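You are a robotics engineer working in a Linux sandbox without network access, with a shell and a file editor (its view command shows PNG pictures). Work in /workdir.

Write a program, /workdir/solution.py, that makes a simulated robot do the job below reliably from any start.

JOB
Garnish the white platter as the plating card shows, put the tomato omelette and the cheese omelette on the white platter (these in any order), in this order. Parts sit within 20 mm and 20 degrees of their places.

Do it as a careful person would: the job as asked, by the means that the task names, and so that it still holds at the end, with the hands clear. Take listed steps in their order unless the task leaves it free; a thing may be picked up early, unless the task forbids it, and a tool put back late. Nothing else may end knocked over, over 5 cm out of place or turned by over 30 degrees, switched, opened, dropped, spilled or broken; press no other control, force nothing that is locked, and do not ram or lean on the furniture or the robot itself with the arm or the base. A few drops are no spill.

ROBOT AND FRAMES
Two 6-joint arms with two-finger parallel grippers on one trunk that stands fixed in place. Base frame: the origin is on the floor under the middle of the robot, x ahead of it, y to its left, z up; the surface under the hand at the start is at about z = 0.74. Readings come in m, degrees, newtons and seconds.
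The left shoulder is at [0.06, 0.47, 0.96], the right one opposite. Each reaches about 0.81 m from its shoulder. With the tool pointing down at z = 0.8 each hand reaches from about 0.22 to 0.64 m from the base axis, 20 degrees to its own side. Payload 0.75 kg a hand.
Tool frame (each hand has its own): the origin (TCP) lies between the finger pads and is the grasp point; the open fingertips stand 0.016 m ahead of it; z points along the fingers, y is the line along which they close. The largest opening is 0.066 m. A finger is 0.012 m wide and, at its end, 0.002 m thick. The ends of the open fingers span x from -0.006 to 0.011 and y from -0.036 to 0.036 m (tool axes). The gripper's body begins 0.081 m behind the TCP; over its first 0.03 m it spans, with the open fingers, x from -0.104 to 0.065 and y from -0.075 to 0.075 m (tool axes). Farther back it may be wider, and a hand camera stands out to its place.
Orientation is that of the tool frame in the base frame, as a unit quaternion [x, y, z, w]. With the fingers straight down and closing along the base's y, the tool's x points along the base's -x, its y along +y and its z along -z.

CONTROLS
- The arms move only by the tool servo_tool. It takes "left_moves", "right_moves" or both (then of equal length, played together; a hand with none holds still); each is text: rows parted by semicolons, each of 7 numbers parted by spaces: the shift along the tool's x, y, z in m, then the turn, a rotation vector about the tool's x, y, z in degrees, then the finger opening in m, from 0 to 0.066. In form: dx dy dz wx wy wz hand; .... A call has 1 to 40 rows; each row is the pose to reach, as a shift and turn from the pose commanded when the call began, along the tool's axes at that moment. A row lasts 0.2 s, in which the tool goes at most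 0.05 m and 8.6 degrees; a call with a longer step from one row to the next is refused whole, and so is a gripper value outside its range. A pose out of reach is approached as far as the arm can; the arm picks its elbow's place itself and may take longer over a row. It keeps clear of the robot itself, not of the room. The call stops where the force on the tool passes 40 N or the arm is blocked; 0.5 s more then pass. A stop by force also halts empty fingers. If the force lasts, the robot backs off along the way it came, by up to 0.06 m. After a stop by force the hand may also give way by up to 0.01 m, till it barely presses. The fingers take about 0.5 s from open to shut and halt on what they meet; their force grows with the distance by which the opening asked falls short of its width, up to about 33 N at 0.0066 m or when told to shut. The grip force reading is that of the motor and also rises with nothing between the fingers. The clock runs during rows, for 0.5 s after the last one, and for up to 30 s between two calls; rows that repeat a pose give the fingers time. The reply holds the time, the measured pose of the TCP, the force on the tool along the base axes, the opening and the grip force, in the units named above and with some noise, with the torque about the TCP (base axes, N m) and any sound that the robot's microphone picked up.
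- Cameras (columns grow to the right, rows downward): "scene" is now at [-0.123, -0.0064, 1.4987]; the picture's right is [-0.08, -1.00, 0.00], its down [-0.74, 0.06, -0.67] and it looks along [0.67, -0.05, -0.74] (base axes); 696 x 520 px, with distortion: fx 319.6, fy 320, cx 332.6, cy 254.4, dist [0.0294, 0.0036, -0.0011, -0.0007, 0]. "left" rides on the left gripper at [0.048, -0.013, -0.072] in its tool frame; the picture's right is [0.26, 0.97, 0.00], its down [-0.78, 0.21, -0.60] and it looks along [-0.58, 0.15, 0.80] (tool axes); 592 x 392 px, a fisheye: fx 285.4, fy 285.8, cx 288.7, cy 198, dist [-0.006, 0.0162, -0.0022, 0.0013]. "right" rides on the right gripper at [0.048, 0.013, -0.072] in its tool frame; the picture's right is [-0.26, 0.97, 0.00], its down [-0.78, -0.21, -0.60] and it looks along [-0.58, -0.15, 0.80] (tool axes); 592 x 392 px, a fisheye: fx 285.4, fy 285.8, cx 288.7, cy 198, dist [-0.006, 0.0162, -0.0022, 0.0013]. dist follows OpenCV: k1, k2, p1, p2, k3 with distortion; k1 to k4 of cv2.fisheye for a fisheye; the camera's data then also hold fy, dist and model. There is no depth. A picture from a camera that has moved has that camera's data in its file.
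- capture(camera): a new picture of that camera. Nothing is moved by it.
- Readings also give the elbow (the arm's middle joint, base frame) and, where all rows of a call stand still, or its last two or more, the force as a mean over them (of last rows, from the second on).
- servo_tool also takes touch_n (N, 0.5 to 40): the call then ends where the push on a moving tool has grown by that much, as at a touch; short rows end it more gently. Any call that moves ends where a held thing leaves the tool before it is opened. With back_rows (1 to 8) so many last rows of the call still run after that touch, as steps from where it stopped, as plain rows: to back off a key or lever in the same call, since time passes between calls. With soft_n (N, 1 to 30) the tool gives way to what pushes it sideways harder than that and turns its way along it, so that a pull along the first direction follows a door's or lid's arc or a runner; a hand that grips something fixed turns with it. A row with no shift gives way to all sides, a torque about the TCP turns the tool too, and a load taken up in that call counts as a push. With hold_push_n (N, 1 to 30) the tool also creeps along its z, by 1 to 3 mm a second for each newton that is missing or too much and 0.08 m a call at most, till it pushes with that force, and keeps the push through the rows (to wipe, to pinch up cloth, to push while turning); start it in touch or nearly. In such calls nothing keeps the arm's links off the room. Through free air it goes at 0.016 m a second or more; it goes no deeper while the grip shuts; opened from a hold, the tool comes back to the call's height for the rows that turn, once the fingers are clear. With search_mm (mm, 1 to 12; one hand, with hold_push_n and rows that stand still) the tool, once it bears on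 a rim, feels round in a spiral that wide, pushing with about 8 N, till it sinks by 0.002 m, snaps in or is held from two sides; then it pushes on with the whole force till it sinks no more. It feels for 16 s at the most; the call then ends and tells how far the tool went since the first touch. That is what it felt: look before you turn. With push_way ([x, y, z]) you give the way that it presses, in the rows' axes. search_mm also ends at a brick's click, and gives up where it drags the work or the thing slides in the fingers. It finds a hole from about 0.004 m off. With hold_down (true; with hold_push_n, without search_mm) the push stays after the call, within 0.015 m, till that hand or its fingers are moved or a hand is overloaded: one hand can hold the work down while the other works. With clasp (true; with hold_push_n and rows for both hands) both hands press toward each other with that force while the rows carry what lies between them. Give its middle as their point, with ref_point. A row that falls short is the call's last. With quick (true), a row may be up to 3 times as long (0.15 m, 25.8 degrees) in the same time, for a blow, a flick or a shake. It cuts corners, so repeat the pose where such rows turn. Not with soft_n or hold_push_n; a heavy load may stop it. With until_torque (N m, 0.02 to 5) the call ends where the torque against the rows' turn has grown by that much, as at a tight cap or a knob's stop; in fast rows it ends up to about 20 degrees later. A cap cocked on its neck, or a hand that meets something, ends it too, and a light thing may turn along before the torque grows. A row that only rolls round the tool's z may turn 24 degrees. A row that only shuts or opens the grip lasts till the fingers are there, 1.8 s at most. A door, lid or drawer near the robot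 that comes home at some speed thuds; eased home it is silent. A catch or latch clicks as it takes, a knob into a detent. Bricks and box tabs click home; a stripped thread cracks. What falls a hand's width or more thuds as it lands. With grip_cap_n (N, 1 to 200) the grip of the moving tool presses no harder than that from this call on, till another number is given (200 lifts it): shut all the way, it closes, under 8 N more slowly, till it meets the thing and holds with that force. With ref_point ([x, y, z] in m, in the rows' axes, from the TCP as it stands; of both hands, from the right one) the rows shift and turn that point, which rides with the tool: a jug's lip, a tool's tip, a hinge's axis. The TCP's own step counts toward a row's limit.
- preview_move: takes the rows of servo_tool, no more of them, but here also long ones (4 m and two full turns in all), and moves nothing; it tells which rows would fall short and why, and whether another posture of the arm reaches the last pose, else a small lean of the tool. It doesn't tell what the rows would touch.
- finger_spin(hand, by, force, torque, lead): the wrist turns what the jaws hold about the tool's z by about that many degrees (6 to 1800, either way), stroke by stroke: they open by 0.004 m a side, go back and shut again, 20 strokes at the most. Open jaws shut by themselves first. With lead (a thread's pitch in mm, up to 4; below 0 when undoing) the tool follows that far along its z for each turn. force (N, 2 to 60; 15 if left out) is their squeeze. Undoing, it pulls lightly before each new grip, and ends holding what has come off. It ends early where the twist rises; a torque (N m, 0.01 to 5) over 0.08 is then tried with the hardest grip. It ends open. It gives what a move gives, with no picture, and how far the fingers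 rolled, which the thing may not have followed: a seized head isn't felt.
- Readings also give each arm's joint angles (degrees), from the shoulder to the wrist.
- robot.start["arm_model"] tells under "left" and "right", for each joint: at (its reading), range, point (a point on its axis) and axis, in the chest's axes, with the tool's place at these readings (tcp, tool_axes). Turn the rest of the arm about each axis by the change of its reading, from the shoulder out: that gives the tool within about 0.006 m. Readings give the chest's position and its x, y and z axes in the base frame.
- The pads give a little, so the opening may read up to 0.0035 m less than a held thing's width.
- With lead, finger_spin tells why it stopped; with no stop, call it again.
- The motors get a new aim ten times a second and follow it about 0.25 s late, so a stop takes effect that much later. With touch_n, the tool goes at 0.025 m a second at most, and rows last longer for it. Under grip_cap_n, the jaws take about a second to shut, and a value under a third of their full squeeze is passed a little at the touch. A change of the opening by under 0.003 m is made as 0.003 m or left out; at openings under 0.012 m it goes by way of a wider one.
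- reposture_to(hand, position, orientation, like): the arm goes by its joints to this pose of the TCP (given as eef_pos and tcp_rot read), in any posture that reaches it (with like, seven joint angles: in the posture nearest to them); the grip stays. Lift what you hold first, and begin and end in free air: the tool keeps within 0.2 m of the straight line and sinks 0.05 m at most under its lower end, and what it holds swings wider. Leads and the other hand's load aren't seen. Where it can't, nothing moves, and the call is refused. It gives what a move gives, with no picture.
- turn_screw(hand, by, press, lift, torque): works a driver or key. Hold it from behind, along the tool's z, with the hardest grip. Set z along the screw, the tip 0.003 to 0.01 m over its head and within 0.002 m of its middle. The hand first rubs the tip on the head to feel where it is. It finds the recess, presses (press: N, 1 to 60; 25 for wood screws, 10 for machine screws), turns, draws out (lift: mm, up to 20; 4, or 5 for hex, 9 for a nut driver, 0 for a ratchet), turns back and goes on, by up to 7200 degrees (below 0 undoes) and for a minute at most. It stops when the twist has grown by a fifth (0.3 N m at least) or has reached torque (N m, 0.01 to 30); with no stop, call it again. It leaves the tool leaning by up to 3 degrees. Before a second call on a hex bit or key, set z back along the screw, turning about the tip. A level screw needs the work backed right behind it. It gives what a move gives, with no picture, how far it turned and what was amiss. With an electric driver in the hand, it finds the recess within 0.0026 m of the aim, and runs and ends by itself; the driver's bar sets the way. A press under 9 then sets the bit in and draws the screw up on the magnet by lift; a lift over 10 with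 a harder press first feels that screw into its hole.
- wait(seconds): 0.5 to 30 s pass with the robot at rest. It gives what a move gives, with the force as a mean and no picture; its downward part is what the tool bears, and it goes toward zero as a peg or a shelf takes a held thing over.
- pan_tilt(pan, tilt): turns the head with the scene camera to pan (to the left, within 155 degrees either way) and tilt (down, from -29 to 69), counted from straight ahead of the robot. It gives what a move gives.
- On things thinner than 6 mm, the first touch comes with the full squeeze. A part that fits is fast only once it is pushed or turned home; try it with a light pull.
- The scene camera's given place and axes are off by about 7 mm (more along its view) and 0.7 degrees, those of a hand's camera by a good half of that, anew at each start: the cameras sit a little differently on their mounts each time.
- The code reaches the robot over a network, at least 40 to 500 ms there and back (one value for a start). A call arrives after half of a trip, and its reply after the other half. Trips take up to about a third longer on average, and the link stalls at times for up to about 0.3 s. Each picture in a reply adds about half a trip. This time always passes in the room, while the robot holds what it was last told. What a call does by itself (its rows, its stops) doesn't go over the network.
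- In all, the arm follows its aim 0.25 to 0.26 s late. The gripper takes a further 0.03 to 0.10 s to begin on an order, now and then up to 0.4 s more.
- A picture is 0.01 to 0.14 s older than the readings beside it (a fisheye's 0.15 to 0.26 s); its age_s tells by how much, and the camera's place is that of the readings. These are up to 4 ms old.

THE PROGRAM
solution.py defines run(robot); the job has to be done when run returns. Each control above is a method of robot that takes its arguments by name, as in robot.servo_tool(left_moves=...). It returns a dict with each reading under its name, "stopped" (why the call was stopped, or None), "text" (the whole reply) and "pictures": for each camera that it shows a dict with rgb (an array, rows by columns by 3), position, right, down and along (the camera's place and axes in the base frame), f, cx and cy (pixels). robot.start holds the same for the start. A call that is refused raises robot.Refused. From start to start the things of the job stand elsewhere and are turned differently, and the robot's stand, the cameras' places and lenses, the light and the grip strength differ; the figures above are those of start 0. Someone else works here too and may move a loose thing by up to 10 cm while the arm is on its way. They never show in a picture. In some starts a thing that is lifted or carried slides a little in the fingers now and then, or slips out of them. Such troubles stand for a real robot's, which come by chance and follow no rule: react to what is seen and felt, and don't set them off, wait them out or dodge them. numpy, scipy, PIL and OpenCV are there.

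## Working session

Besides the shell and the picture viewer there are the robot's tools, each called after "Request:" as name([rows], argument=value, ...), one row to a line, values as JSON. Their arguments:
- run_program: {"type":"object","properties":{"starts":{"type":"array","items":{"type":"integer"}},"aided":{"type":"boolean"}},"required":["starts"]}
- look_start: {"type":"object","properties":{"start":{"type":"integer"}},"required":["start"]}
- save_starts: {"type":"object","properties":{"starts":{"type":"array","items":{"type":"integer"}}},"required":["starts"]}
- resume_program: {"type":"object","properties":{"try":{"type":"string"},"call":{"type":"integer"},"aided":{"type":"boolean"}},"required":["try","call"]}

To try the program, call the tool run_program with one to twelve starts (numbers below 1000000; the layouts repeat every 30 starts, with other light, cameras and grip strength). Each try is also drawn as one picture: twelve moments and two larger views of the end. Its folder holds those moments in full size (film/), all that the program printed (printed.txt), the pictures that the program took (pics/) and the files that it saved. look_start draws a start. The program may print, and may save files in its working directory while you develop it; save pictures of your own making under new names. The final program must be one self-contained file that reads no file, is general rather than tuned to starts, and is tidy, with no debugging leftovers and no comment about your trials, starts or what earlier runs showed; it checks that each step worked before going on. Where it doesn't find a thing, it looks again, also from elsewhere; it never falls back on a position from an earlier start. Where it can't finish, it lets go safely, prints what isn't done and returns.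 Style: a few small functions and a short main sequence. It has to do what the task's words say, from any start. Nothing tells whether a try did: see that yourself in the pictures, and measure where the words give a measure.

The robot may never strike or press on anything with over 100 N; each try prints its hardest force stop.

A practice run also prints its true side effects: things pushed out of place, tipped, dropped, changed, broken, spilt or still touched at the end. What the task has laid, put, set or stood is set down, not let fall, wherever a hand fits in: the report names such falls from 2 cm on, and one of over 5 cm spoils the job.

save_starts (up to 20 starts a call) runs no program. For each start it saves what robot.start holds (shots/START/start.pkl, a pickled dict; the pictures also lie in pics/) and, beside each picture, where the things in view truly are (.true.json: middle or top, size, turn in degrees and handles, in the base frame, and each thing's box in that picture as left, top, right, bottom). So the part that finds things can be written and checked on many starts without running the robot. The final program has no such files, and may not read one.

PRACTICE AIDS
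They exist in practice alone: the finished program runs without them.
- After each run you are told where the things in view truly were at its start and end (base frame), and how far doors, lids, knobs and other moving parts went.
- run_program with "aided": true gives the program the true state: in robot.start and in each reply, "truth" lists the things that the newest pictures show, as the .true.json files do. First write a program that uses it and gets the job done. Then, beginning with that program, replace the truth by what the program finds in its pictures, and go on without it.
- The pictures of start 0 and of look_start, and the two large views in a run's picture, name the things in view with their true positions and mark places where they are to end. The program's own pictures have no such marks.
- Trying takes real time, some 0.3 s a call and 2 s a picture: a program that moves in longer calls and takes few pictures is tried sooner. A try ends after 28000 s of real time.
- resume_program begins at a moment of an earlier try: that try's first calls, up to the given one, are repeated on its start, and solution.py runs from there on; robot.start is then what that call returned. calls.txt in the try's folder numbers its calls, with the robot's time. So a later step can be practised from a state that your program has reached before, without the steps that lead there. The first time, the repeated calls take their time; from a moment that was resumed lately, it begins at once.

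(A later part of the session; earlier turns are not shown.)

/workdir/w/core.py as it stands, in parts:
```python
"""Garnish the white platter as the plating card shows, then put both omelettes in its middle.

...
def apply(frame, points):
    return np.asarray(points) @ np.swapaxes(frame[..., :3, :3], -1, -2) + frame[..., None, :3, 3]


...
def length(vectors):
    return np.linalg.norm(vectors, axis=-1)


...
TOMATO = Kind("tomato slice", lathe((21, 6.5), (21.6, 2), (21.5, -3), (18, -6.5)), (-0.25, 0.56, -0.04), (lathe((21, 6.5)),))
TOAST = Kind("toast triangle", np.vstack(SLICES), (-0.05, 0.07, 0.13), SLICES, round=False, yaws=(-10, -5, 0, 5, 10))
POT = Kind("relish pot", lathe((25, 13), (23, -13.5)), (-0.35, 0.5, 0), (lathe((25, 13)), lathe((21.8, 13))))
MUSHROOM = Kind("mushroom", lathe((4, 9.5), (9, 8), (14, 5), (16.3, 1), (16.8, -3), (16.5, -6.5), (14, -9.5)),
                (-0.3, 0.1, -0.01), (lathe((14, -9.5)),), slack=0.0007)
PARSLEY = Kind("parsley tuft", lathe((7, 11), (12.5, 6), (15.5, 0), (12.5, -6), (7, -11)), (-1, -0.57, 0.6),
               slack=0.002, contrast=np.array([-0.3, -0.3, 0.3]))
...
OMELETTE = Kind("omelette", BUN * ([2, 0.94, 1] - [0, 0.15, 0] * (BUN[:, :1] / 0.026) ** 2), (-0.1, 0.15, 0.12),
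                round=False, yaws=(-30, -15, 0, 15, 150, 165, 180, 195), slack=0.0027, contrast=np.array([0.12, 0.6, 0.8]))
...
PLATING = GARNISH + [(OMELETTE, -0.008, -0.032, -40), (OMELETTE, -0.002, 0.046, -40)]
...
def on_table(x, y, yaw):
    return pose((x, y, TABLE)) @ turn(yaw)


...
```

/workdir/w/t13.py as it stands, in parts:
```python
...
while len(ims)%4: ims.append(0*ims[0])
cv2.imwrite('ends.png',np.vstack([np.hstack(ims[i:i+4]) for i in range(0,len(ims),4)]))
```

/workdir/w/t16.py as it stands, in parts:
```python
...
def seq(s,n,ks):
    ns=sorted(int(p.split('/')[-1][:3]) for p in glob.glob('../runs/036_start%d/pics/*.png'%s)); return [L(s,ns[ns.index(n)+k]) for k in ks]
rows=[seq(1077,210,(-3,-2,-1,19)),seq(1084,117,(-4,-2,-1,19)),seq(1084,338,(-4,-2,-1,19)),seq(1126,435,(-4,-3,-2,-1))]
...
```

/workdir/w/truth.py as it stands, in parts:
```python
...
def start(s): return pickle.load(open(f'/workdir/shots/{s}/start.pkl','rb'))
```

View /workdir/w/ev.png

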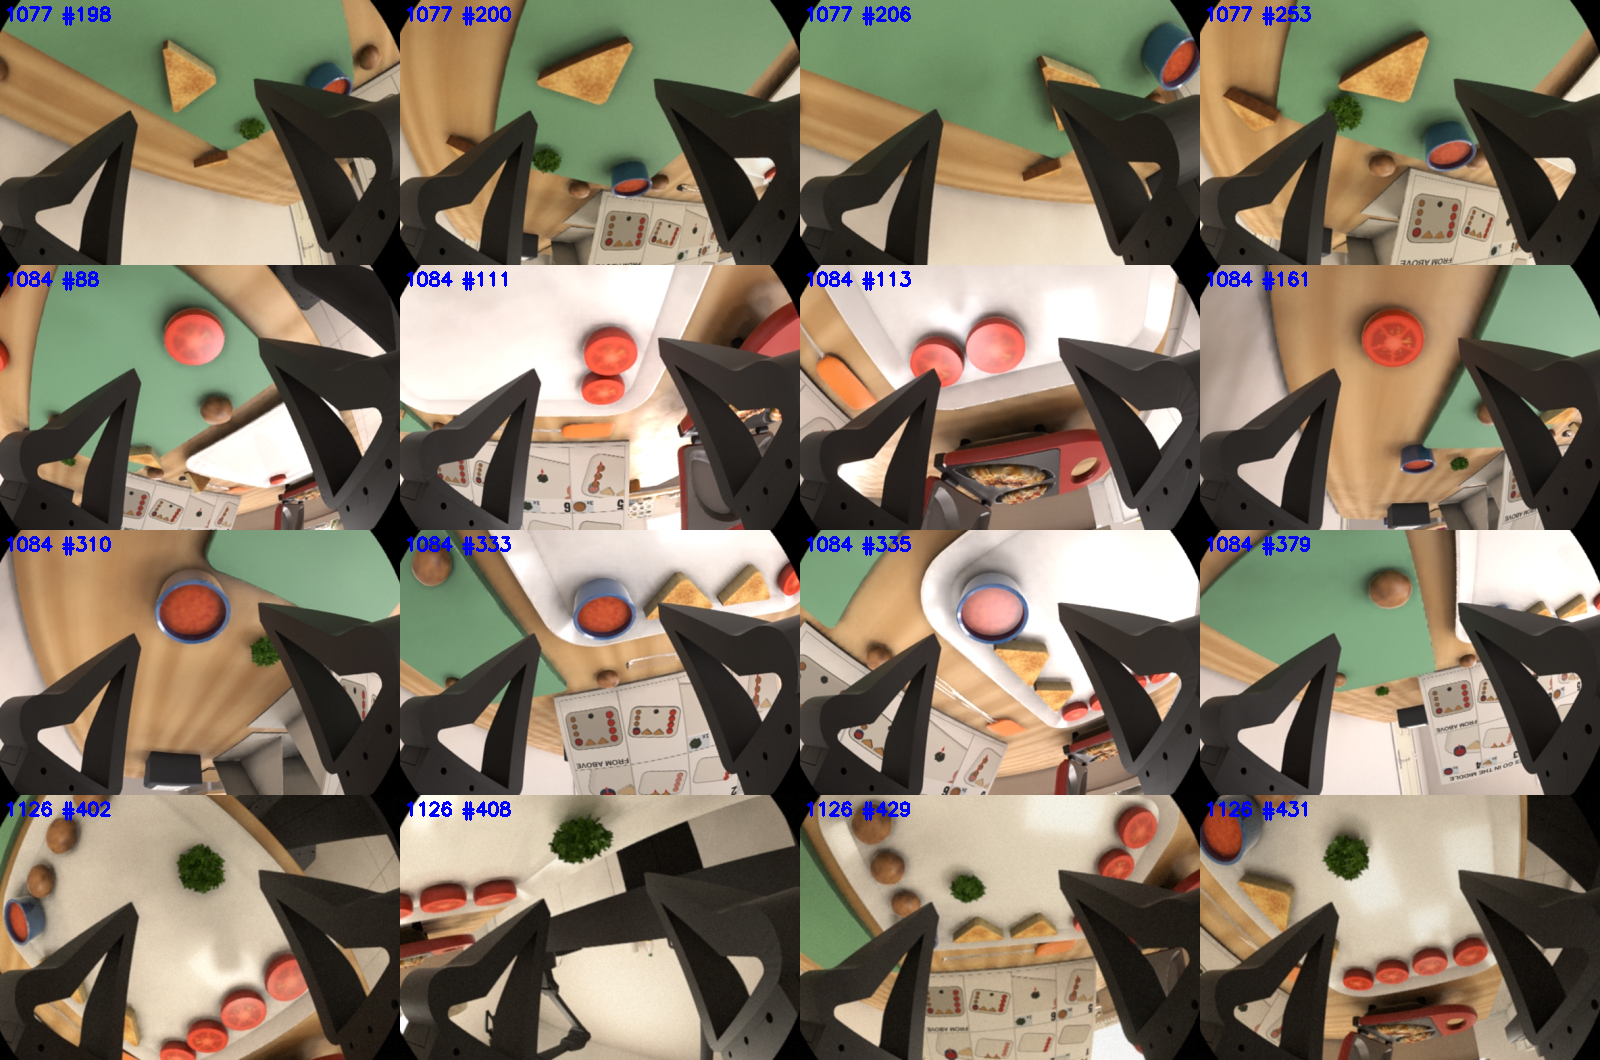

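Request:
run_program(starts=[1140,1147,1154,1161,1168,1175,1182,1189,1196,1203], aided=false)

```text
start 1140: the program ran to its end; ended at 974 s after 557 calls; force stops 0; side effects: none; picture: runs/037_start1140/film.png
truly, at the start (base frame, m): white platter middle [0.511, -0.075, 0.748], turned -88.0 degrees; tomato slice middle [0.403, -0.294, 0.758], turned 80.0 degrees; tomato slice middle [0.435, -0.541, 0.746], turned 120.0 degrees; tomato slice middle [0.507, -0.385, 0.758], turned 140.0 degrees; tomato slice middle [0.503, -0.307, 0.758], turned -70.0 degrees; grilled mushroom middle [0.498, -0.454, 0.762], turned 28.0 degrees; grilled mushroom middle [0.672, -0.418, 0.762], turned 164.0 degrees; grilled mushroom middle [0.64, -0.493, 0.755], turned -148.0 degrees; toast triangle middle [0.592, -0.321, 0.759], turned -100.0 degrees; toast triangle middle [0.418, -0.39, 0.759], turned -161.0 degrees; blue relish pot middle [0.715, -0.513, 0.753], turned 85.0 degrees; parsley tuft middle [0.775, -0.396, 0.751], turned -32.0 degrees; tomato omelette middle [0.555, 0.296, 0.787]; white platter top [0.511, -0.075, 0.746], turned -88.0 degrees; cheese omelette middle [0.555, 0.193, 0.788]; green garnish board middle [0.555, -0.375, 0.746], turned -90.0 degrees
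truly, at the end (base frame, m): white platter middle [0.51, -0.075, 0.748], turned -88.0 degrees; tomato slice middle [0.533, 0.04, 0.752], turned 145.0 degrees; tomato slice middle [0.432, 0.037, 0.752], turned 135.0 degrees; tomato slice middle [0.482, 0.038, 0.752], turned 134.0 degrees; tomato slice middle [0.583, 0.042, 0.752], turned -110.0 degrees; grilled mushroom middle [0.53, -0.19, 0.756], turned 47.0 degrees; grilled mushroom middle [0.482, -0.193, 0.756], turned 180.0 degrees; grilled mushroom middle [0.435, -0.193, 0.756], turned 146.0 degrees; toast triangle middle [0.59, -0.031, 0.753], turned 84.0 degrees; toast triangle middle [0.592, -0.113, 0.753], turned 92.0 degrees; blue relish pot middle [0.587, -0.181, 0.759], turned 112.0 degrees; parsley tuft middle [0.426, -0.077, 0.757], turned -43.0 degrees; tomato omelette middle [0.507, -0.027, 0.757]; white platter top [0.51, -0.075, 0.746], turned -88.0 degrees; cheese omelette middle [0.502, -0.107, 0.758]; stoneware mixing bowl middle [0.52, 0.65, 0.945], turned 90.0 degrees
truly, parts that move: omelette iron lid turns from 0 (shut) to 104 (open) degrees: 104 at the start, 104 to 104 on the way, 104 at the end
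The platter is ready.

start 1147: the program ran to its end; ended at 1042 s after 501 calls; force stops 0; side effects: none; picture: runs/037_start1147/film.png
truly, at the start (base frame, m): white platter middle [0.397, -0.068, 0.748], turned -90.0 degrees; tomato slice middle [0.498, -0.485, 0.755], turned -44.0 degrees; tomato slice middle [0.557, -0.302, 0.758], turned -160.0 degrees; tomato slice middle [0.375, -0.375, 0.758], turned 66.0 degrees; tomato slice middle [0.403, -0.301, 0.758], turned -72.0 degrees; grilled mushroom middle [0.559, -0.169, 0.75], turned 91.0 degrees; grilled mushroom middle [0.528, -0.413, 0.762], turned -172.0 degrees; grilled mushroom middle [0.389, -0.531, 0.75], turned -31.0 degrees; toast triangle middle [0.475, -0.326, 0.759], turned -84.0 degrees; toast triangle middle [0.623, -0.502, 0.751], turned 165.0 degrees; blue relish pot middle [0.645, -0.421, 0.753], turned 161.0 degrees; parsley tuft middle [0.677, -0.353, 0.751], turned 21.0 degrees; tomato omelette middle [0.455, 0.296, 0.787]; white platter top [0.397, -0.068, 0.746], turned -90.0 degrees; cheese omelette middle [0.455, 0.193, 0.788]; green garnish board middle [0.454, -0.37, 0.746], turned -92.0 degrees
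truly, at the end (base frame, m): white platter middle [0.396, -0.068, 0.748], turned -90.0 degrees; tomato slice middle [0.323, 0.046, 0.752], turned -64.0 degrees; tomato slice middle [0.422, 0.046, 0.752], turned -151.0 degrees; tomato slice middle [0.373, 0.047, 0.752], turned 39.0 degrees; tomato slice middle [0.472, 0.047, 0.752], turned -94.0 degrees; grilled mushroom middle [0.412, -0.185, 0.756], turned 91.0 degrees; grilled mushroom middle [0.368, -0.185, 0.756], turned -165.0 degrees; grilled mushroom middle [0.32, -0.185, 0.756], turned -26.0 degrees; toast triangle middle [0.476, -0.029, 0.753], turned 90.0 degrees; toast triangle middle [0.475, -0.111, 0.753], turned 90.0 degrees; blue relish pot middle [0.469, -0.18, 0.759], turned 165.0 degrees; parsley tuft middle [0.312, -0.069, 0.757], turned -4.0 degrees; tomato omelette middle [0.396, -0.023, 0.757]; white platter top [0.396, -0.068, 0.746], turned -90.0 degrees; cheese omelette middle [0.389, -0.1, 0.757]; stoneware mixing bowl middle [0.42, 0.65, 0.945], turned 90.0 degrees
truly, parts that move: omelette iron lid turns from 0 (shut) to 104 (open) degrees: 104 at the start, 104 to 104 on the way, 104 at the end
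The platter is ready.

start 1154: the program ran to its end; ended at 949 s after 496 calls; force stops 0; side effects: none; picture: runs/037_start1154/film.png
truly, at the start (base frame, m): white platter middle [0.419, -0.062, 0.748], turned -91.0 degrees; tomato slice middle [0.742, -0.365, 0.746], turned -51.0 degrees; tomato slice middle [0.317, -0.542, 0.746], turned 128.0 degrees; tomato slice middle [0.272, -0.299, 0.746], turned 0.0 degrees; tomato slice middle [0.302, -0.367, 0.758], turned 163.0 degrees; grilled mushroom middle [0.41, -0.33, 0.762], turned -27.0 degrees; grilled mushroom middle [0.532, -0.523, 0.75], turned -71.0 degrees; grilled mushroom middle [0.455, -0.523, 0.75], turned -97.0 degrees; toast triangle middle [0.382, -0.411, 0.759], turned -93.0 degrees; toast triangle middle [0.585, -0.279, 0.759], turned -91.0 degrees; blue relish pot middle [0.487, -0.439, 0.765], turned -159.0 degrees; parsley tuft middle [0.389, -0.514, 0.751], turned -139.0 degrees; tomato omelette middle [0.455, 0.297, 0.787]; white platter top [0.419, -0.062, 0.746], turned -91.0 degrees; cheese omelette middle [0.455, 0.193, 0.788]; green garnish board middle [0.455, -0.375, 0.746], turned -90.0 degrees
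truly, at the end (base frame, m): white platter middle [0.418, -0.062, 0.748], turned -91.0 degrees; tomato slice middle [0.393, 0.05, 0.752], turned -52.0 degrees; tomato slice middle [0.346, 0.053, 0.752], turned 119.0 degrees; tomato slice middle [0.496, 0.051, 0.752], turned -109.0 degrees; tomato slice middle [0.445, 0.052, 0.752], turned 109.0 degrees; grilled mushroom middle [0.433, -0.179, 0.756], turned -14.0 degrees; grilled mushroom middle [0.34, -0.177, 0.756], turned -88.0 degrees; grilled mushroom middle [0.388, -0.178, 0.756], turned -114.0 degrees; toast triangle middle [0.495, -0.105, 0.753], turned 89.0 degrees; toast triangle middle [0.498, -0.023, 0.753], turned 89.0 degrees; blue relish pot middle [0.489, -0.174, 0.759], turned -150.0 degrees; parsley tuft middle [0.334, -0.062, 0.757], turned 159.0 degrees; tomato omelette middle [0.417, -0.016, 0.757]; white platter top [0.418, -0.062, 0.746], turned -91.0 degrees; cheese omelette middle [0.408, -0.092, 0.757]; stoneware mixing bowl middle [0.42, 0.65, 0.945], turned 90.0 degrees
truly, parts that move: omelette iron lid turns from 0 (shut) to 104 (open) degrees: 104 at the start, 104 to 104 on the way, 104 at the end
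The platter is ready.

start 1161: the program ran to its end; ended at 1052 s after 563 calls; force stops 0; side effects: none; picture: runs/037_start1161/film.png
truly, at the start (base frame, m): white platter middle [0.407, -0.08, 0.748], turned -90.0 degrees; tomato slice middle [0.498, -0.29, 0.758], turned -24.0 degrees; tomato slice middle [0.28, -0.386, 0.753], turned 154.0 degrees; tomato slice middle [0.475, -0.569, 0.746], turned 71.0 degrees; tomato slice middle [0.564, -0.528, 0.746], turned 68.0 degrees; grilled mushroom middle [0.414, -0.343, 0.762], turned -11.0 degrees; grilled mushroom middle [0.483, -0.458, 0.762], turned -62.0 degrees; grilled mushroom middle [0.411, -0.524, 0.75], turned 68.0 degrees; toast triangle middle [0.318, -0.484, 0.754], turned -143.0 degrees; toast triangle middle [0.588, -0.296, 0.759], turned 105.0 degrees; blue relish pot middle [0.67, -0.418, 0.753], turned -103.0 degrees; parsley tuft middle [0.573, -0.195, 0.757], turned 29.0 degrees; tomato omelette middle [0.455, 0.296, 0.787]; white platter top [0.407, -0.08, 0.746], turned -90.0 degrees; cheese omelette middle [0.455, 0.193, 0.788]; green garnish board middle [0.454, -0.372, 0.746], turned -91.0 degrees
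truly, at the end (base frame, m): white platter middle [0.407, -0.08, 0.748], turned -90.0 degrees; tomato slice middle [0.48, 0.034, 0.752], turned 25.0 degrees; tomato slice middle [0.432, 0.037, 0.752], turned 31.0 degrees; tomato slice middle [0.333, 0.032, 0.752], turned 93.0 degrees; tomato slice middle [0.381, 0.034, 0.752], turned 92.0 degrees; grilled mushroom middle [0.425, -0.196, 0.756], turned -9.0 degrees; grilled mushroom middle [0.376, -0.197, 0.756], turned -55.0 degrees; grilled mushroom middle [0.329, -0.198, 0.756], turned 69.0 degrees; toast triangle middle [0.486, -0.123, 0.753], turned 91.0 degrees; toast triangle middle [0.486, -0.04, 0.753], turned 90.0 degrees; blue relish pot middle [0.48, -0.191, 0.759], turned -91.0 degrees; parsley tuft middle [0.321, -0.081, 0.757], turned 14.0 degrees; tomato omelette middle [0.405, -0.034, 0.757]; white platter top [0.407, -0.08, 0.746], turned -90.0 degrees; cheese omelette middle [0.399, -0.113, 0.757]; stoneware mixing bowl middle [0.42, 0.65, 0.945], turned 90.0 degrees
truly, parts that move: omelette iron lid turns from 0 (shut) to 104 (open) degrees: 104 at the start, 104 to 104 on the way, 104 at the end
The platter is ready.

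start 1168: the program ran to its end; ended at 974 s after 507 calls; force stops 0; side effects: none; picture: runs/037_start1168/film.png
truly, at the start (base frame, m): white platter middle [0.408, -0.058, 0.748], turned -86.0 degrees; tomato slice middle [0.357, -0.277, 0.758], turned -110.0 degrees; tomato slice middle [0.285, -0.404, 0.754], turned 166.0 degrees; tomato slice middle [0.306, -0.498, 0.753], turned -41.0 degrees; tomato slice middle [0.435, -0.42, 0.758], turned 17.0 degrees; grilled mushroom middle [0.515, -0.525, 0.75], turned 127.0 degrees; grilled mushroom middle [0.391, -0.515, 0.75], turned 132.0 degrees; grilled mushroom middle [0.527, -0.406, 0.762], turned 140.0 degrees; toast triangle middle [0.474, -0.281, 0.759], turned -168.0 degrees; toast triangle middle [0.603, -0.358, 0.759], turned 177.0 degrees; blue relish pot middle [0.603, -0.492, 0.761], turned -24.0 degrees; parsley tuft middle [0.606, -0.424, 0.763], turned 104.0 degrees; tomato omelette middle [0.455, 0.296, 0.787]; white platter top [0.408, -0.058, 0.746], turned -86.0 degrees; cheese omelette middle [0.455, 0.193, 0.788]; green garnish board middle [0.455, -0.375, 0.746], turned -90.0 degrees
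truly, at the end (base frame, m): white platter middle [0.407, -0.056, 0.748], turned -86.0 degrees; tomato slice middle [0.477, 0.063, 0.752], turned -32.0 degrees; tomato slice middle [0.378, 0.054, 0.752], turned -178.0 degrees; tomato slice middle [0.327, 0.051, 0.752], turned -65.0 degrees; tomato slice middle [0.425, 0.058, 0.752], turned -5.0 degrees; grilled mushroom middle [0.339, -0.177, 0.756], turned 158.0 degrees; grilled mushroom middle [0.386, -0.175, 0.756], turned 93.0 degrees; grilled mushroom middle [0.433, -0.171, 0.756], turned 152.0 degrees; toast triangle middle [0.484, -0.014, 0.753], turned 93.0 degrees; toast triangle middle [0.489, -0.095, 0.753], turned 93.0 degrees; blue relish pot middle [0.487, -0.166, 0.759], turned -83.0 degrees; parsley tuft middle [0.324, -0.062, 0.757], turned 91.0 degrees; tomato omelette middle [0.402, -0.011, 0.757]; white platter top [0.407, -0.056, 0.746], turned -86.0 degrees; cheese omelette middle [0.4, -0.089, 0.758]; stoneware mixing bowl middle [0.42, 0.65, 0.945], turned 90.0 degrees
truly, parts that move: omelette iron lid turns from 0 (shut) to 104 (open) degrees: 104 at the start, 104 to 104 on the way, 104 at the end
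The platter is ready.

start 1175: the program ran to its end; ended at 861 s after 494 calls; force stops 0; side effects: none; picture: runs/037_start1175/film.png
truly, at the start (base frame, m): white platter middle [0.42, -0.07, 0.748], turned -90.0 degrees; tomato slice middle [0.313, -0.316, 0.758], turned 166.0 degrees; tomato slice middle [0.303, -0.554, 0.746], turned -109.0 degrees; tomato slice middle [0.27, -0.396, 0.755], turned 66.0 degrees; tomato slice middle [0.382, -0.299, 0.758], turned -68.0 degrees; grilled mushroom middle [0.344, -0.379, 0.762], turned -173.0 degrees; grilled mushroom middle [0.555, -0.536, 0.75], turned -54.0 degrees; grilled mushroom middle [0.497, -0.434, 0.762], turned -103.0 degrees; toast triangle middle [0.424, -0.529, 0.747], turned 17.0 degrees; toast triangle middle [0.55, -0.296, 0.759], turned -108.0 degrees; blue relish pot middle [0.347, -0.439, 0.765], turned -10.0 degrees; parsley tuft middle [0.608, -0.382, 0.757], turned 150.0 degrees; tomato omelette middle [0.455, 0.296, 0.787]; white platter top [0.42, -0.07, 0.746], turned -90.0 degrees; cheese omelette middle [0.455, 0.193, 0.788]; green garnish board middle [0.436, -0.366, 0.746], turned -88.0 degrees
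truly, at the end (base frame, m): white platter middle [0.421, -0.072, 0.748], turned -90.0 degrees; tomato slice middle [0.446, 0.042, 0.752], turned -148.0 degrees; tomato slice middle [0.345, 0.041, 0.752], turned -124.0 degrees; tomato slice middle [0.395, 0.04, 0.752], turned 32.0 degrees; tomato slice middle [0.496, 0.042, 0.752], turned 12.0 degrees; grilled mushroom middle [0.437, -0.187, 0.756], turned -162.0 degrees; grilled mushroom middle [0.342, -0.188, 0.756], turned -47.0 degrees; grilled mushroom middle [0.391, -0.186, 0.756], turned -104.0 degrees; toast triangle middle [0.5, -0.112, 0.753], turned 90.0 degrees; toast triangle middle [0.502, -0.031, 0.753], turned 89.0 degrees; blue relish pot middle [0.493, -0.182, 0.759], turned -22.0 degrees; parsley tuft middle [0.335, -0.072, 0.757], turned 155.0 degrees; tomato omelette middle [0.418, -0.028, 0.757]; white platter top [0.421, -0.072, 0.746], turned -90.0 degrees; cheese omelette middle [0.412, -0.105, 0.757]; stoneware mixing bowl middle [0.42, 0.65, 0.945], turned 90.0 degrees
truly, parts that move: omelette iron lid turns from 0 (shut) to 104 (open) degrees: 104 at the start, 104 to 104 on the way, 104 at the end
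The platter is ready.

start 1182: the program ran to its end; ended at 922 s after 517 calls; force stops 0; side effects: none; picture: runs/037_start1182/film.png
truly, at the start (base frame, m): white platter middle [0.411, -0.078, 0.748], turned -91.0 degrees; tomato slice middle [0.415, -0.528, 0.746], turned 75.0 degrees; tomato slice middle [0.389, -0.323, 0.758], turned 49.0 degrees; tomato slice middle [0.347, -0.525, 0.746], turned -3.0 degrees; tomato slice middle [0.392, -0.453, 0.758], turned -47.0 degrees; grilled mushroom middle [0.577, -0.144, 0.756], turned -156.0 degrees; grilled mushroom middle [0.583, -0.373, 0.762], turned 99.0 degrees; grilled mushroom middle [0.572, -0.492, 0.755], turned 54.0 degrees; toast triangle middle [0.476, -0.33, 0.759], turned -82.0 degrees; toast triangle middle [0.497, -0.541, 0.747], turned 142.0 degrees; blue relish pot middle [0.549, -0.302, 0.765], turned -128.0 degrees; parsley tuft middle [0.603, -0.208, 0.751], turned 133.0 degrees; tomato omelette middle [0.455, 0.297, 0.787]; white platter top [0.411, -0.078, 0.746], turned -91.0 degrees; cheese omelette middle [0.455, 0.193, 0.788]; green garnish board middle [0.455, -0.375, 0.746], turned -90.0 degrees
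truly, at the end (base frame, m): white platter middle [0.411, -0.076, 0.748], turned -91.0 degrees; tomato slice middle [0.339, 0.037, 0.752], turned 71.0 degrees; tomato slice middle [0.491, 0.038, 0.752], turned 29.0 degrees; tomato slice middle [0.39, 0.038, 0.752], turned -22.0 degrees; tomato slice middle [0.438, 0.036, 0.752], turned -64.0 degrees; grilled mushroom middle [0.425, -0.193, 0.756], turned -111.0 degrees; grilled mushroom middle [0.377, -0.195, 0.756], turned 109.0 degrees; grilled mushroom middle [0.333, -0.191, 0.756], turned -5.0 degrees; toast triangle middle [0.493, -0.038, 0.753], turned 88.0 degrees; toast triangle middle [0.492, -0.116, 0.753], turned 89.0 degrees; blue relish pot middle [0.479, -0.191, 0.759], turned -131.0 degrees; parsley tuft middle [0.326, -0.076, 0.757], turned 72.0 degrees; tomato omelette middle [0.408, -0.03, 0.757]; white platter top [0.411, -0.076, 0.746], turned -91.0 degrees; cheese omelette middle [0.402, -0.111, 0.757]; stoneware mixing bowl middle [0.42, 0.65, 0.945], turned 90.0 degrees
truly, parts that move: omelette iron lid turns from 0 (shut) to 104 (open) degrees: 104 at the start, 104 to 104 on the way, 104 at the end
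The platter is ready.

start 1189: the program ran to its end; ended at 937 s after 475 calls; force stops 0; side effects: none; picture: runs/037_start1189/film.png
truly, at the start (base frame, m): white platter middle [0.47, -0.07, 0.748], turned -90.0 degrees; tomato slice middle [0.34, -0.458, 0.756], turned 46.0 degrees; tomato slice middle [0.443, -0.319, 0.758], turned 102.0 degrees; tomato slice middle [0.533, -0.563, 0.746], turned -4.0 degrees; tomato slice middle [0.774, -0.5, 0.746], turned 148.0 degrees; grilled mushroom middle [0.375, -0.303, 0.762], turned 40.0 degrees; grilled mushroom middle [0.453, -0.445, 0.762], turned -40.0 degrees; grilled mushroom middle [0.649, -0.228, 0.75], turned -100.0 degrees; toast triangle middle [0.343, -0.374, 0.758], turned -5.0 degrees; toast triangle middle [0.546, -0.338, 0.759], turned -19.0 degrees; blue relish pot middle [0.445, -0.521, 0.753], turned -84.0 degrees; parsley tuft middle [0.732, -0.397, 0.751], turned 79.0 degrees; tomato omelette middle [0.505, 0.296, 0.787]; white platter top [0.47, -0.07, 0.746], turned -90.0 degrees; cheese omelette middle [0.505, 0.193, 0.788]; green garnish board middle [0.505, -0.375, 0.746], turned -90.0 degrees
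truly, at the end (base frame, m): white platter middle [0.47, -0.07, 0.748], turned -90.0 degrees; tomato slice middle [0.494, 0.039, 0.752], turned -56.0 degrees; tomato slice middle [0.545, 0.043, 0.752], turned -173.0 degrees; tomato slice middle [0.446, 0.043, 0.752], turned 75.0 degrees; tomato slice middle [0.395, 0.043, 0.752], turned -179.0 degrees; grilled mushroom middle [0.487, -0.187, 0.756], turned 41.0 degrees; grilled mushroom middle [0.393, -0.186, 0.756], turned -37.0 degrees; grilled mushroom middle [0.439, -0.188, 0.756], turned -175.0 degrees; toast triangle middle [0.55, -0.109, 0.753], turned 89.0 degrees; toast triangle middle [0.55, -0.029, 0.753], turned 88.0 degrees; blue relish pot middle [0.541, -0.183, 0.759], turned -73.0 degrees; parsley tuft middle [0.386, -0.071, 0.757], turned 72.0 degrees; tomato omelette middle [0.468, -0.025, 0.757]; white platter top [0.47, -0.07, 0.746], turned -90.0 degrees; cheese omelette middle [0.458, -0.102, 0.757]; stoneware mixing bowl middle [0.47, 0.65, 0.945], turned 90.0 degrees
truly, parts that move: omelette iron lid turns from 0 (shut) to 104 (open) degrees: 104 at the start, 104 to 104 on the way, 104 at the end
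The platter is ready.

start 1196: the program ran to its end; ended at 1040 s after 513 calls; force stops 0; side effects: none; picture: runs/037_start1196/film.png
truly, at the start (base frame, m): white platter middle [0.396, -0.074, 0.748], turned -91.0 degrees; tomato slice middle [0.386, -0.306, 0.758], turned -14.0 degrees; tomato slice middle [0.544, -0.437, 0.758], turned -107.0 degrees; tomato slice middle [0.35, -0.401, 0.758], turned 115.0 degrees; tomato slice middle [0.31, -0.554, 0.746], turned 46.0 degrees; grilled mushroom middle [0.406, -0.465, 0.762], turned 19.0 degrees; grilled mushroom middle [0.458, -0.511, 0.75], turned -2.0 degrees; grilled mushroom middle [0.479, -0.405, 0.762], turned 132.0 degrees; toast triangle middle [0.475, -0.33, 0.759], turned -82.0 degrees; toast triangle middle [0.552, -0.335, 0.759], turned 177.0 degrees; blue relish pot middle [0.624, -0.476, 0.761], turned 100.0 degrees; parsley tuft middle [0.681, -0.401, 0.751], turned -167.0 degrees; tomato omelette middle [0.455, 0.296, 0.787]; white platter top [0.396, -0.074, 0.746], turned -91.0 degrees; cheese omelette middle [0.455, 0.193, 0.788]; green garnish board middle [0.455, -0.375, 0.746], turned -90.0 degrees
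truly, at the end (base frame, m): white platter middle [0.395, -0.074, 0.748], turned -91.0 degrees; tomato slice middle [0.471, 0.039, 0.752], turned 45.0 degrees; tomato slice middle [0.371, 0.039, 0.752], turned -107.0 degrees; tomato slice middle [0.421, 0.039, 0.752], turned 83.0 degrees; tomato slice middle [0.321, 0.039, 0.752], turned 29.0 degrees; grilled mushroom middle [0.363, -0.189, 0.756], turned 36.0 degrees; grilled mushroom middle [0.315, -0.19, 0.756], turned -44.0 degrees; grilled mushroom middle [0.411, -0.19, 0.756], turned 131.0 degrees; toast triangle middle [0.476, -0.033, 0.753], turned 89.0 degrees; toast triangle middle [0.474, -0.115, 0.753], turned 88.0 degrees; blue relish pot middle [0.462, -0.187, 0.759], turned 119.0 degrees; parsley tuft middle [0.31, -0.073, 0.757], turned 176.0 degrees; tomato omelette middle [0.394, -0.027, 0.757]; white platter top [0.395, -0.074, 0.746], turned -91.0 degrees; cheese omelette middle [0.385, -0.106, 0.757]; stoneware mixing bowl middle [0.42, 0.65, 0.945], turned 90.0 degrees
truly, parts that move: omelette iron lid turns from 0 (shut) to 104 (open) degrees: 104 at the start, 104 to 104 on the way, 104 at the end
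The platter is ready.

start 1203: the program ran to its end; ended at 922 s after 530 calls; force stops 0; side effects: none; picture: runs/037_start1203/film.png
truly, at the start (base frame, m): white platter middle [0.42, -0.07, 0.748], turned -90.0 degrees; tomato slice middle [0.606, -0.394, 0.753], turned -5.0 degrees; tomato slice middle [0.317, -0.539, 0.746], turned 110.0 degrees; tomato slice middle [0.272, -0.424, 0.758], turned -64.0 degrees; tomato slice middle [0.324, -0.462, 0.758], turned -90.0 degrees; grilled mushroom middle [0.4, -0.33, 0.762], turned 137.0 degrees; grilled mushroom middle [0.381, -0.545, 0.75], turned -10.0 degrees; grilled mushroom middle [0.568, -0.534, 0.75], turned -85.0 degrees; toast triangle middle [0.49, -0.445, 0.759], turned -107.0 degrees; toast triangle middle [0.566, -0.303, 0.759], turned 139.0 degrees; blue relish pot middle [0.485, -0.54, 0.753], turned 58.0 degrees; parsley tuft middle [0.645, -0.476, 0.751], turned 48.0 degrees; tomato omelette middle [0.455, 0.296, 0.787]; white platter top [0.42, -0.07, 0.746], turned -90.0 degrees; cheese omelette middle [0.455, 0.193, 0.788]; green garnish board middle [0.432, -0.381, 0.746], turned -91.0 degrees
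truly, at the end (base frame, m): white platter middle [0.42, -0.07, 0.748], turned -90.0 degrees; tomato slice middle [0.496, 0.042, 0.752], turned 5.0 degrees; tomato slice middle [0.344, 0.042, 0.752], turned 91.0 degrees; tomato slice middle [0.446, 0.044, 0.752], turned -149.0 degrees; tomato slice middle [0.396, 0.045, 0.752], turned -113.0 degrees; grilled mushroom middle [0.435, -0.189, 0.756], turned 135.0 degrees; grilled mushroom middle [0.387, -0.189, 0.756], turned 8.0 degrees; grilled mushroom middle [0.342, -0.186, 0.756], turned -86.0 degrees; toast triangle middle [0.501, -0.109, 0.753], turned 90.0 degrees; toast triangle middle [0.5, -0.03, 0.753], turned 90.0 degrees; blue relish pot middle [0.491, -0.183, 0.759], turned 68.0 degrees; parsley tuft middle [0.336, -0.07, 0.757], turned 34.0 degrees; tomato omelette middle [0.417, -0.027, 0.757]; white platter top [0.42, -0.07, 0.746], turned -90.0 degrees; cheese omelette middle [0.41, -0.104, 0.757]; stoneware mixing bowl middle [0.42, 0.65, 0.945], turned 90.0 degrees
truly, parts that move: omelette iron lid turns from 0 (shut) to 104 (open) degrees: 104 at the start, 104 to 104 on the way, 104 at the end
The platter is ready.
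```

```bash
cd /workdir/w && python - <<'E'
from core import *
D={1070:((411,-54,-90),[(436,60),(386,60),(334,60),(485,60)],[(427,-170),(381,-169),(331,-171)],[(489,-12,89),(489,-94,89)],[(481,-165)],[(327,-54)],[(405,-6),(405,-91)]),
1077:((405,-62,-87),[(475,56),(378,51),(325,46),(425,53)],[(378,-181),(333,-181),(428,-176)],[(481,-18,92),(486,-98,92)],[(482,-170)],[(325,-64)],[(398,-16),(396,-95)]),
1084:((398,-73,-90),[(474,39),(322,40),(426,40),(371,39)],[(322,-188),(416,-188),(366,-191)],[(477,-114,90),(476,-33,90)],[(471,-184)],[(313,-73)],[(398,-26),(389,-103)]),
1091:((371,-34,-89),[(445,81),(398,81),(297,73),(347,79)],[(393,-153),(343,-153),(296,-155)],[(451,3,90),(452,-74,91)],[(445,-148)],[(288,-42)],[(365,12),(361,-68)]),
1098:((380,-79,-87),[(400,35),(350,32),(299,30),(450,38)],[(307,-200),(353,-197),(399,-196)],[(462,-114,92),(458,-37,92)],[(456,-187)],[(296,-83)],[(377,-35),(372,-112)]),
1105:((402,-47,-88),[(473,69),(422,67),(320,64),(374,67)],[(419,-163),(327,-165),(374,-163)],[(478,-5,91),(483,-84,92)],[(476,-156)],[(317,-50)],[(400,-1),(394,-76)]),
1112:((431,-51,-88),[(353,60),(451,64),(402,62),(502,65)],[(451,-166),(403,-170),(354,-171)],[(510,-89,91),(508,-8,91)],[(507,-160)],[(344,-56)],[(427,-5),(422,-82)]),
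1119:((420,-70,-90),[(393,43),(494,43),(345,42),(445,44)],[(388,-187),(435,-188),(340,-187)],[(498,-110,90),(499,-32,89)],[(489,-184)],[(336,-71)],[(421,-27),(413,-105)]),
1126:((394,-70,-89),[(470,46),(419,43),(318,39),(369,38)],[(416,-187),(366,-190),(321,-189)],[(474,-32,91),(476,-110,91)],[(465,-184)],[(310,-76)],[(392,-26),(385,-102)]),
1133:((417,-71,-90),[(441,44),(340,42),(391,43),(490,42)],[(338,-189),(434,-187),(385,-189)],[(495,-110,89),(496,-29,89)],[(490,-182)],[(332,-71)],[(415,-24),(410,-105)]),
1140:((510,-75,-88),[(533,40),(432,37),(482,38),(583,42)],[(530,-190),(482,-193),(435,-193)],[(590,-31,84),(592,-113,92)],[(587,-181)],[(426,-77)],[(507,-27),(502,-107)]),
1147:((396,-68,-90),[(323,46),(422,46),(373,47),(472,47)],[(412,-185),(368,-185),(320,-185)],[(476,-29,90),(475,-111,90)],[(469,-180)],[(312,-69)],[(396,-23),(389,-100)]),
1154:((418,-62,-91),[(393,50),(346,53),(496,51),(445,52)],[(433,-179),(340,-177),(388,-178)],[(495,-105,89),(498,-23,89)],[(489,-174)],[(334,-62)],[(417,-16),(408,-92)]),
1161:((407,-80,-90),[(480,34),(432,37),(333,32),(381,34)],[(425,-196),(376,-197),(329,-198)],[(486,-123,91),(486,-40,90)],[(480,-191)],[(321,-81)],[(405,-34),(399,-113)]),
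1168:((407,-56,-86),[(477,63),(378,54),(327,51),(425,58)],[(339,-177),(386,-175),(433,-171)],[(484,-14,93),(489,-95,93)],[(487,-166)],[(324,-62)],[(402,-11),(400,-89)]),
1175:((421,-72,-90),[(446,42),(345,41),(395,40),(496,42)],[(437,-187),(342,-188),(391,-186)],[(500,-112,90),(502,-31,89)],[(493,-182)],[(335,-72)],[(418,-28),(412,-105)]),
1182:((411,-76,-91),[(339,37),(491,38),(390,38),(438,36)],[(425,-193),(377,-195),(333,-191)],[(493,-38,88),(492,-116,89)],[(479,-191)],[(326,-76)],[(408,-30),(402,-111)]),
1189:((470,-70,-90),[(494,39),(545,43),(446,43),(395,43)],[(487,-187),(393,-186),(439,-188)],[(550,-109,89),(550,-29,88)],[(541,-183)],[(386,-71)],[(468,-25),(458,-102)]),
1196:((395,-74,-91),[(471,39),(371,39),(421,39),(321,39)],[(363,-189),(315,-190),(411,-190)],[(476,-33,89),(474,-115,88)],[(462,-187)],[(310,-73)],[(394,-27),(385,-106)]),
1203:((420,-70,-90),[(496,42),(344,42),(446,44),(396,45)],[(435,-189),(387,-189),(342,-186)],[(501,-109,90),(500,-30,90)],[(491,-183)],[(336,-70)],[(417,-27),(410,-104)])}
for s,(pl,*g) in D.items():
    F=on_table(pl[0]/1e3,pl[1]/1e3,pl[2]+90); K=dict(zip((TOMATO,MUSHROOM,TOAST,POT,PARSLEY,OMELETTE),g))
    e=[min(length(np.array(p[:2])/1e3-apply(F,[[x,y,0]])[0,:2]) for p in K[k])*1000 for k,x,y,_ in PLATING]
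    print(s,'garnish %.1f mm'%max(e[:-2]),'omelettes',np.round(e[-2:]),'toast',[t[2]-pl[2]-180 for t in K[TOAST]])
import glob
ims=[]
for d in sorted(glob.glob('../runs/03[67]_*')):
    ps=sorted(glob.glob(d+'/pics/*.png')); i=max(k for k,p in enumerate(ps) if 'scene' in p)
    im=cv2.resize(cv2.imread(ps[i+3])[0:300,130:500],(320,260)); cv2.putText(im,d[-4:],(4,20),0,.7,(255,0,0),2); ims.append(im)
cv2.imwrite('ends.png',np.vstack([np.hstack(ims[i:i+5]) for i in range(0,20,5)]))
E
for d in ../runs/037_*; do echo "${d##*start} waits[$(grep wait $d/calls.txt | cut -d' ' -f1 | tr '\n' ' ')] surveys $(( $(ls $d/pics | grep -c scene.png) - 1 )) pics $(ls $d/pics | grep -c png)"; done; md5sum ../solution.py ../runs/037_start1203/solution.py
```

```text
1070 garnish 3.2 mm omelettes [5. 4.] toast [-1, -1]
1077 garnish 5.9 mm omelettes [3. 3.] toast [-1, -1]
1084 garnish 3.2 mm omelettes [2. 2.] toast [0, 0]
1091 garnish 7.0 mm omelettes [3. 3.] toast [-1, 0]
1098 garnish 2.8 mm omelettes [2. 2.] toast [-1, -1]
1105 garnish 3.2 mm omelettes [3. 2.] toast [-1, 0]
1112 garnish 3.0 mm omelettes [2. 0.] toast [-1, -1]
1119 garnish 2.5 mm omelettes [3. 4.] toast [0, -1]
1126 garnish 5.0 mm omelettes [2. 2.] toast [0, 0]
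1133 garnish 2.7 mm omelettes [2. 1.] toast [-1, -1]
1140 garnish 4.4 mm omelettes [1. 2.] toast [-8, 0]
1147 garnish 3.5 mm omelettes [1. 2.] toast [0, 0]
1154 garnish 3.6 mm omelettes [2. 0.] toast [0, 0]
1161 garnish 4.0 mm omelettes [1. 0.] toast [1, 0]
1168 garnish 4.8 mm omelettes [1. 1.] toast [-1, -1]
1175 garnish 3.4 mm omelettes [1. 2.] toast [0, -1]
1182 garnish 3.8 mm omelettes [3. 2.] toast [-1, 0]
1189 garnish 4.1 mm omelettes [4. 1.] toast [-1, -2]
1196 garnish 2.8 mm omelettes [1. 1.] toast [0, -1]
1203 garnish 2.5 mm omelettes [3. 3.] toast [0, 0]
1140 waits[] surveys 4 pics 147
1147 waits[] surveys 3 pics 129
1154 waits[] surveys 3 pics 129
1161 waits[221 ] surveys 4 pics 150
1168 waits[] surveys 3 pics 132
1175 waits[] surveys 3 pics 129
1182 waits[] surveys 3 pics 132
1189 waits[] surveys 3 pics 129
1196 waits[] surveys 3 pics 129
1203 waits[] surveys 4 pics 152
b1e08778d255172d5cf020dba213cdbd  ../solution.py
b1e08778d255172d5cf020dba213cdbd  ../runs/037_start1203/solution.py
```

View /workdir/w/ends.png

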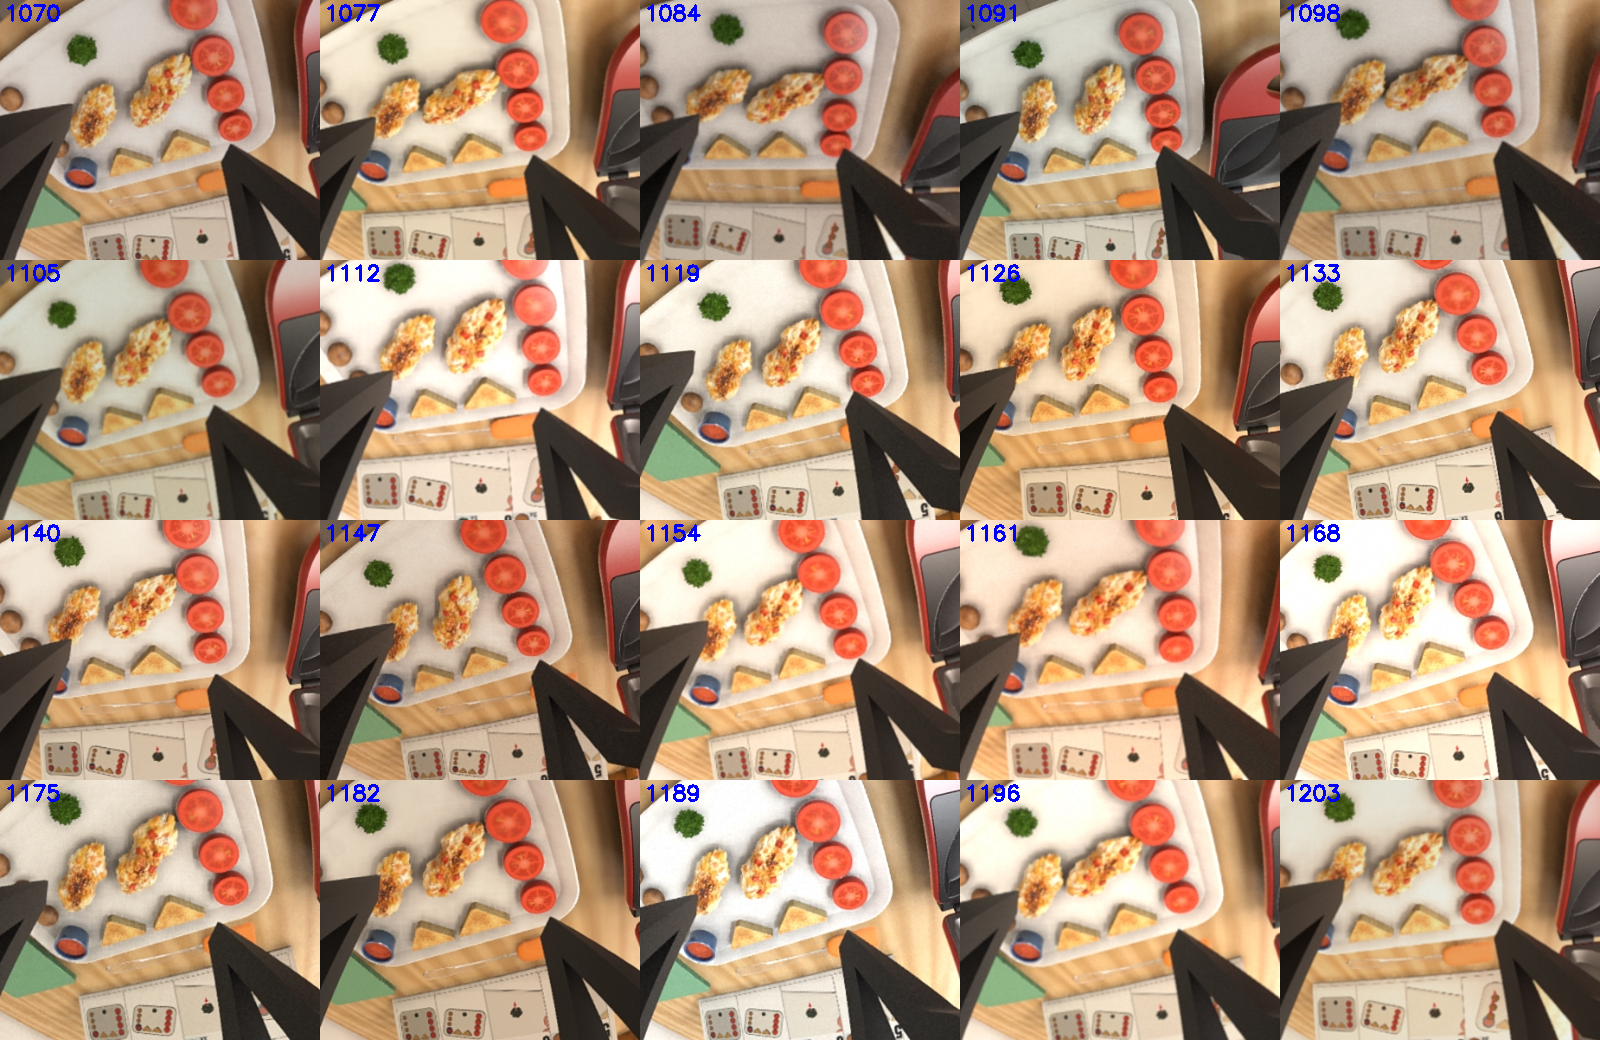

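```bash
cd /workdir/w && python - <<'E'
import cv2,glob,numpy as np
ims=[]
for d in sorted(glob.glob('../runs/03[67]_*')):
    ps=sorted(glob.glob(d+'/pics/*.png')); i=max(k for k,p in enumerate(ps) if 'scene' in p)
    im=cv2.imread(ps[i+8])[0:250,150:310].copy(); cv2.putText(im,d[-4:],(4,242),0,.6,(255,0,0),2); ims.append(im)
rows=[np.hstack(ims[i:i+10]) for i in (0,10)]
for s in (1140,1161,1203):
    ps=sorted(glob.glob('../runs/037_start%d/pics/*.png'%s)); sc=[k for k,p in enumerate(ps) if 'scene' in p]
    print(s,[ps[k].split('/')[-1][:3] for k in sc],sc)
    i=sc[2]; row=[]
    for k in (-3,-2,-1,19):
        im=cv2.resize(cv2.imread(ps[i+k]),(400,265),interpolation=cv2.INTER_AREA); cv2.putText(im,'%d #%s'%(s,ps[i+k].split('/')[-1][:3]),(4,20),0,.6,(255,0,0),2); row.append(im)
    rows.append(np.hstack(row))
cv2.imwrite('ev.png',np.vstack(rows))
E
cd /workdir && cat > solution.py <<'E'
def run(robot):
    print(robot.start["stopped"], robot.start["right_eef_pos"], robot.start["right_opening"])
E
```

```text
1140 ['000', '005', '341', '450', '571'] [2, 3, 70, 101, 129]
1161 ['000', '005', '262', '459', '579'] [2, 3, 54, 104, 132]
1203 ['000', '005', '213', '425', '543'] [2, 3, 48, 103, 134]
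```

Request:
resume_program(try="037_start1161", call=220)

```text
start 1161: the program ran to its end; ended at 419 s after 0 calls; force stops 0; side effects: none; picture: runs/038_start1161/film.png
truly, at the start (base frame, m): white platter middle [0.407, -0.08, 0.748], turned -90.0 degrees; tomato slice middle [0.498, -0.29, 0.758], turned -24.0 degrees; tomato slice middle [0.28, -0.386, 0.753], turned 154.0 degrees; tomato slice middle [0.475, -0.569, 0.746], turned 71.0 degrees; tomato slice middle [0.564, -0.528, 0.746], turned 68.0 degrees; grilled mushroom middle [0.414, -0.343, 0.762], turned -11.0 degrees; grilled mushroom middle [0.483, -0.458, 0.762], turned -62.0 degrees; grilled mushroom middle [0.411, -0.524, 0.75], turned 68.0 degrees; toast triangle middle [0.318, -0.484, 0.754], turned -143.0 degrees; toast triangle middle [0.588, -0.296, 0.759], turned 105.0 degrees; blue relish pot middle [0.67, -0.418, 0.753], turned -103.0 degrees; parsley tuft middle [0.573, -0.195, 0.757], turned 29.0 degrees; tomato omelette middle [0.455, 0.296, 0.787]; white platter top [0.407, -0.08, 0.746], turned -90.0 degrees; cheese omelette middle [0.455, 0.193, 0.788]; green garnish board middle [0.454, -0.372, 0.746], turned -91.0 degrees
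truly, at the end (base frame, m): white platter middle [0.407, -0.08, 0.748], turned -90.0 degrees; tomato slice middle [0.48, 0.034, 0.752], turned 25.0 degrees; tomato slice middle [0.432, 0.037, 0.752], turned 31.0 degrees; tomato slice middle [0.333, 0.032, 0.752], turned 93.0 degrees; tomato slice middle [0.381, 0.034, 0.752], turned 92.0 degrees; grilled mushroom middle [0.414, -0.343, 0.762], turned -11.0 degrees; grilled mushroom middle [0.483, -0.458, 0.762], turned -62.0 degrees; grilled mushroom middle [0.411, -0.524, 0.75], turned 68.0 degrees; toast triangle middle [0.486, -0.123, 0.753], turned 91.0 degrees; toast triangle middle [0.485, -0.041, 0.753], turned 90.0 degrees; blue relish pot middle [0.666, -0.421, 0.753], turned -102.0 degrees; parsley tuft middle [0.573, -0.195, 0.757], turned 29.0 degrees; tomato omelette middle [0.455, 0.296, 0.787]; white platter top [0.407, -0.08, 0.746], turned -90.0 degrees; cheese omelette middle [0.455, 0.193, 0.788]; green garnish board middle [0.454, -0.372, 0.746], turned -91.0 degrees
truly, parts that move: omelette iron lid turns from 0 (shut) to 104 (open) degrees: 104 at the start, 104 to 104 on the way, 104 at the end
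stopped in row 5 (right hand): the held thing left the tool; the commanded pose is now the measured one [0.6665, -0.4153, 0.7914] 0.0308
```

```bash
cd /workdir && cp w/final_v34.py solution.py && md5sum solution.py runs/037_start1203/solution.py
```

```text
b1e08778d255172d5cf020dba213cdbd  solution.py
b1e08778d255172d5cf020dba213cdbd  runs/037_start1203/solution.py
```

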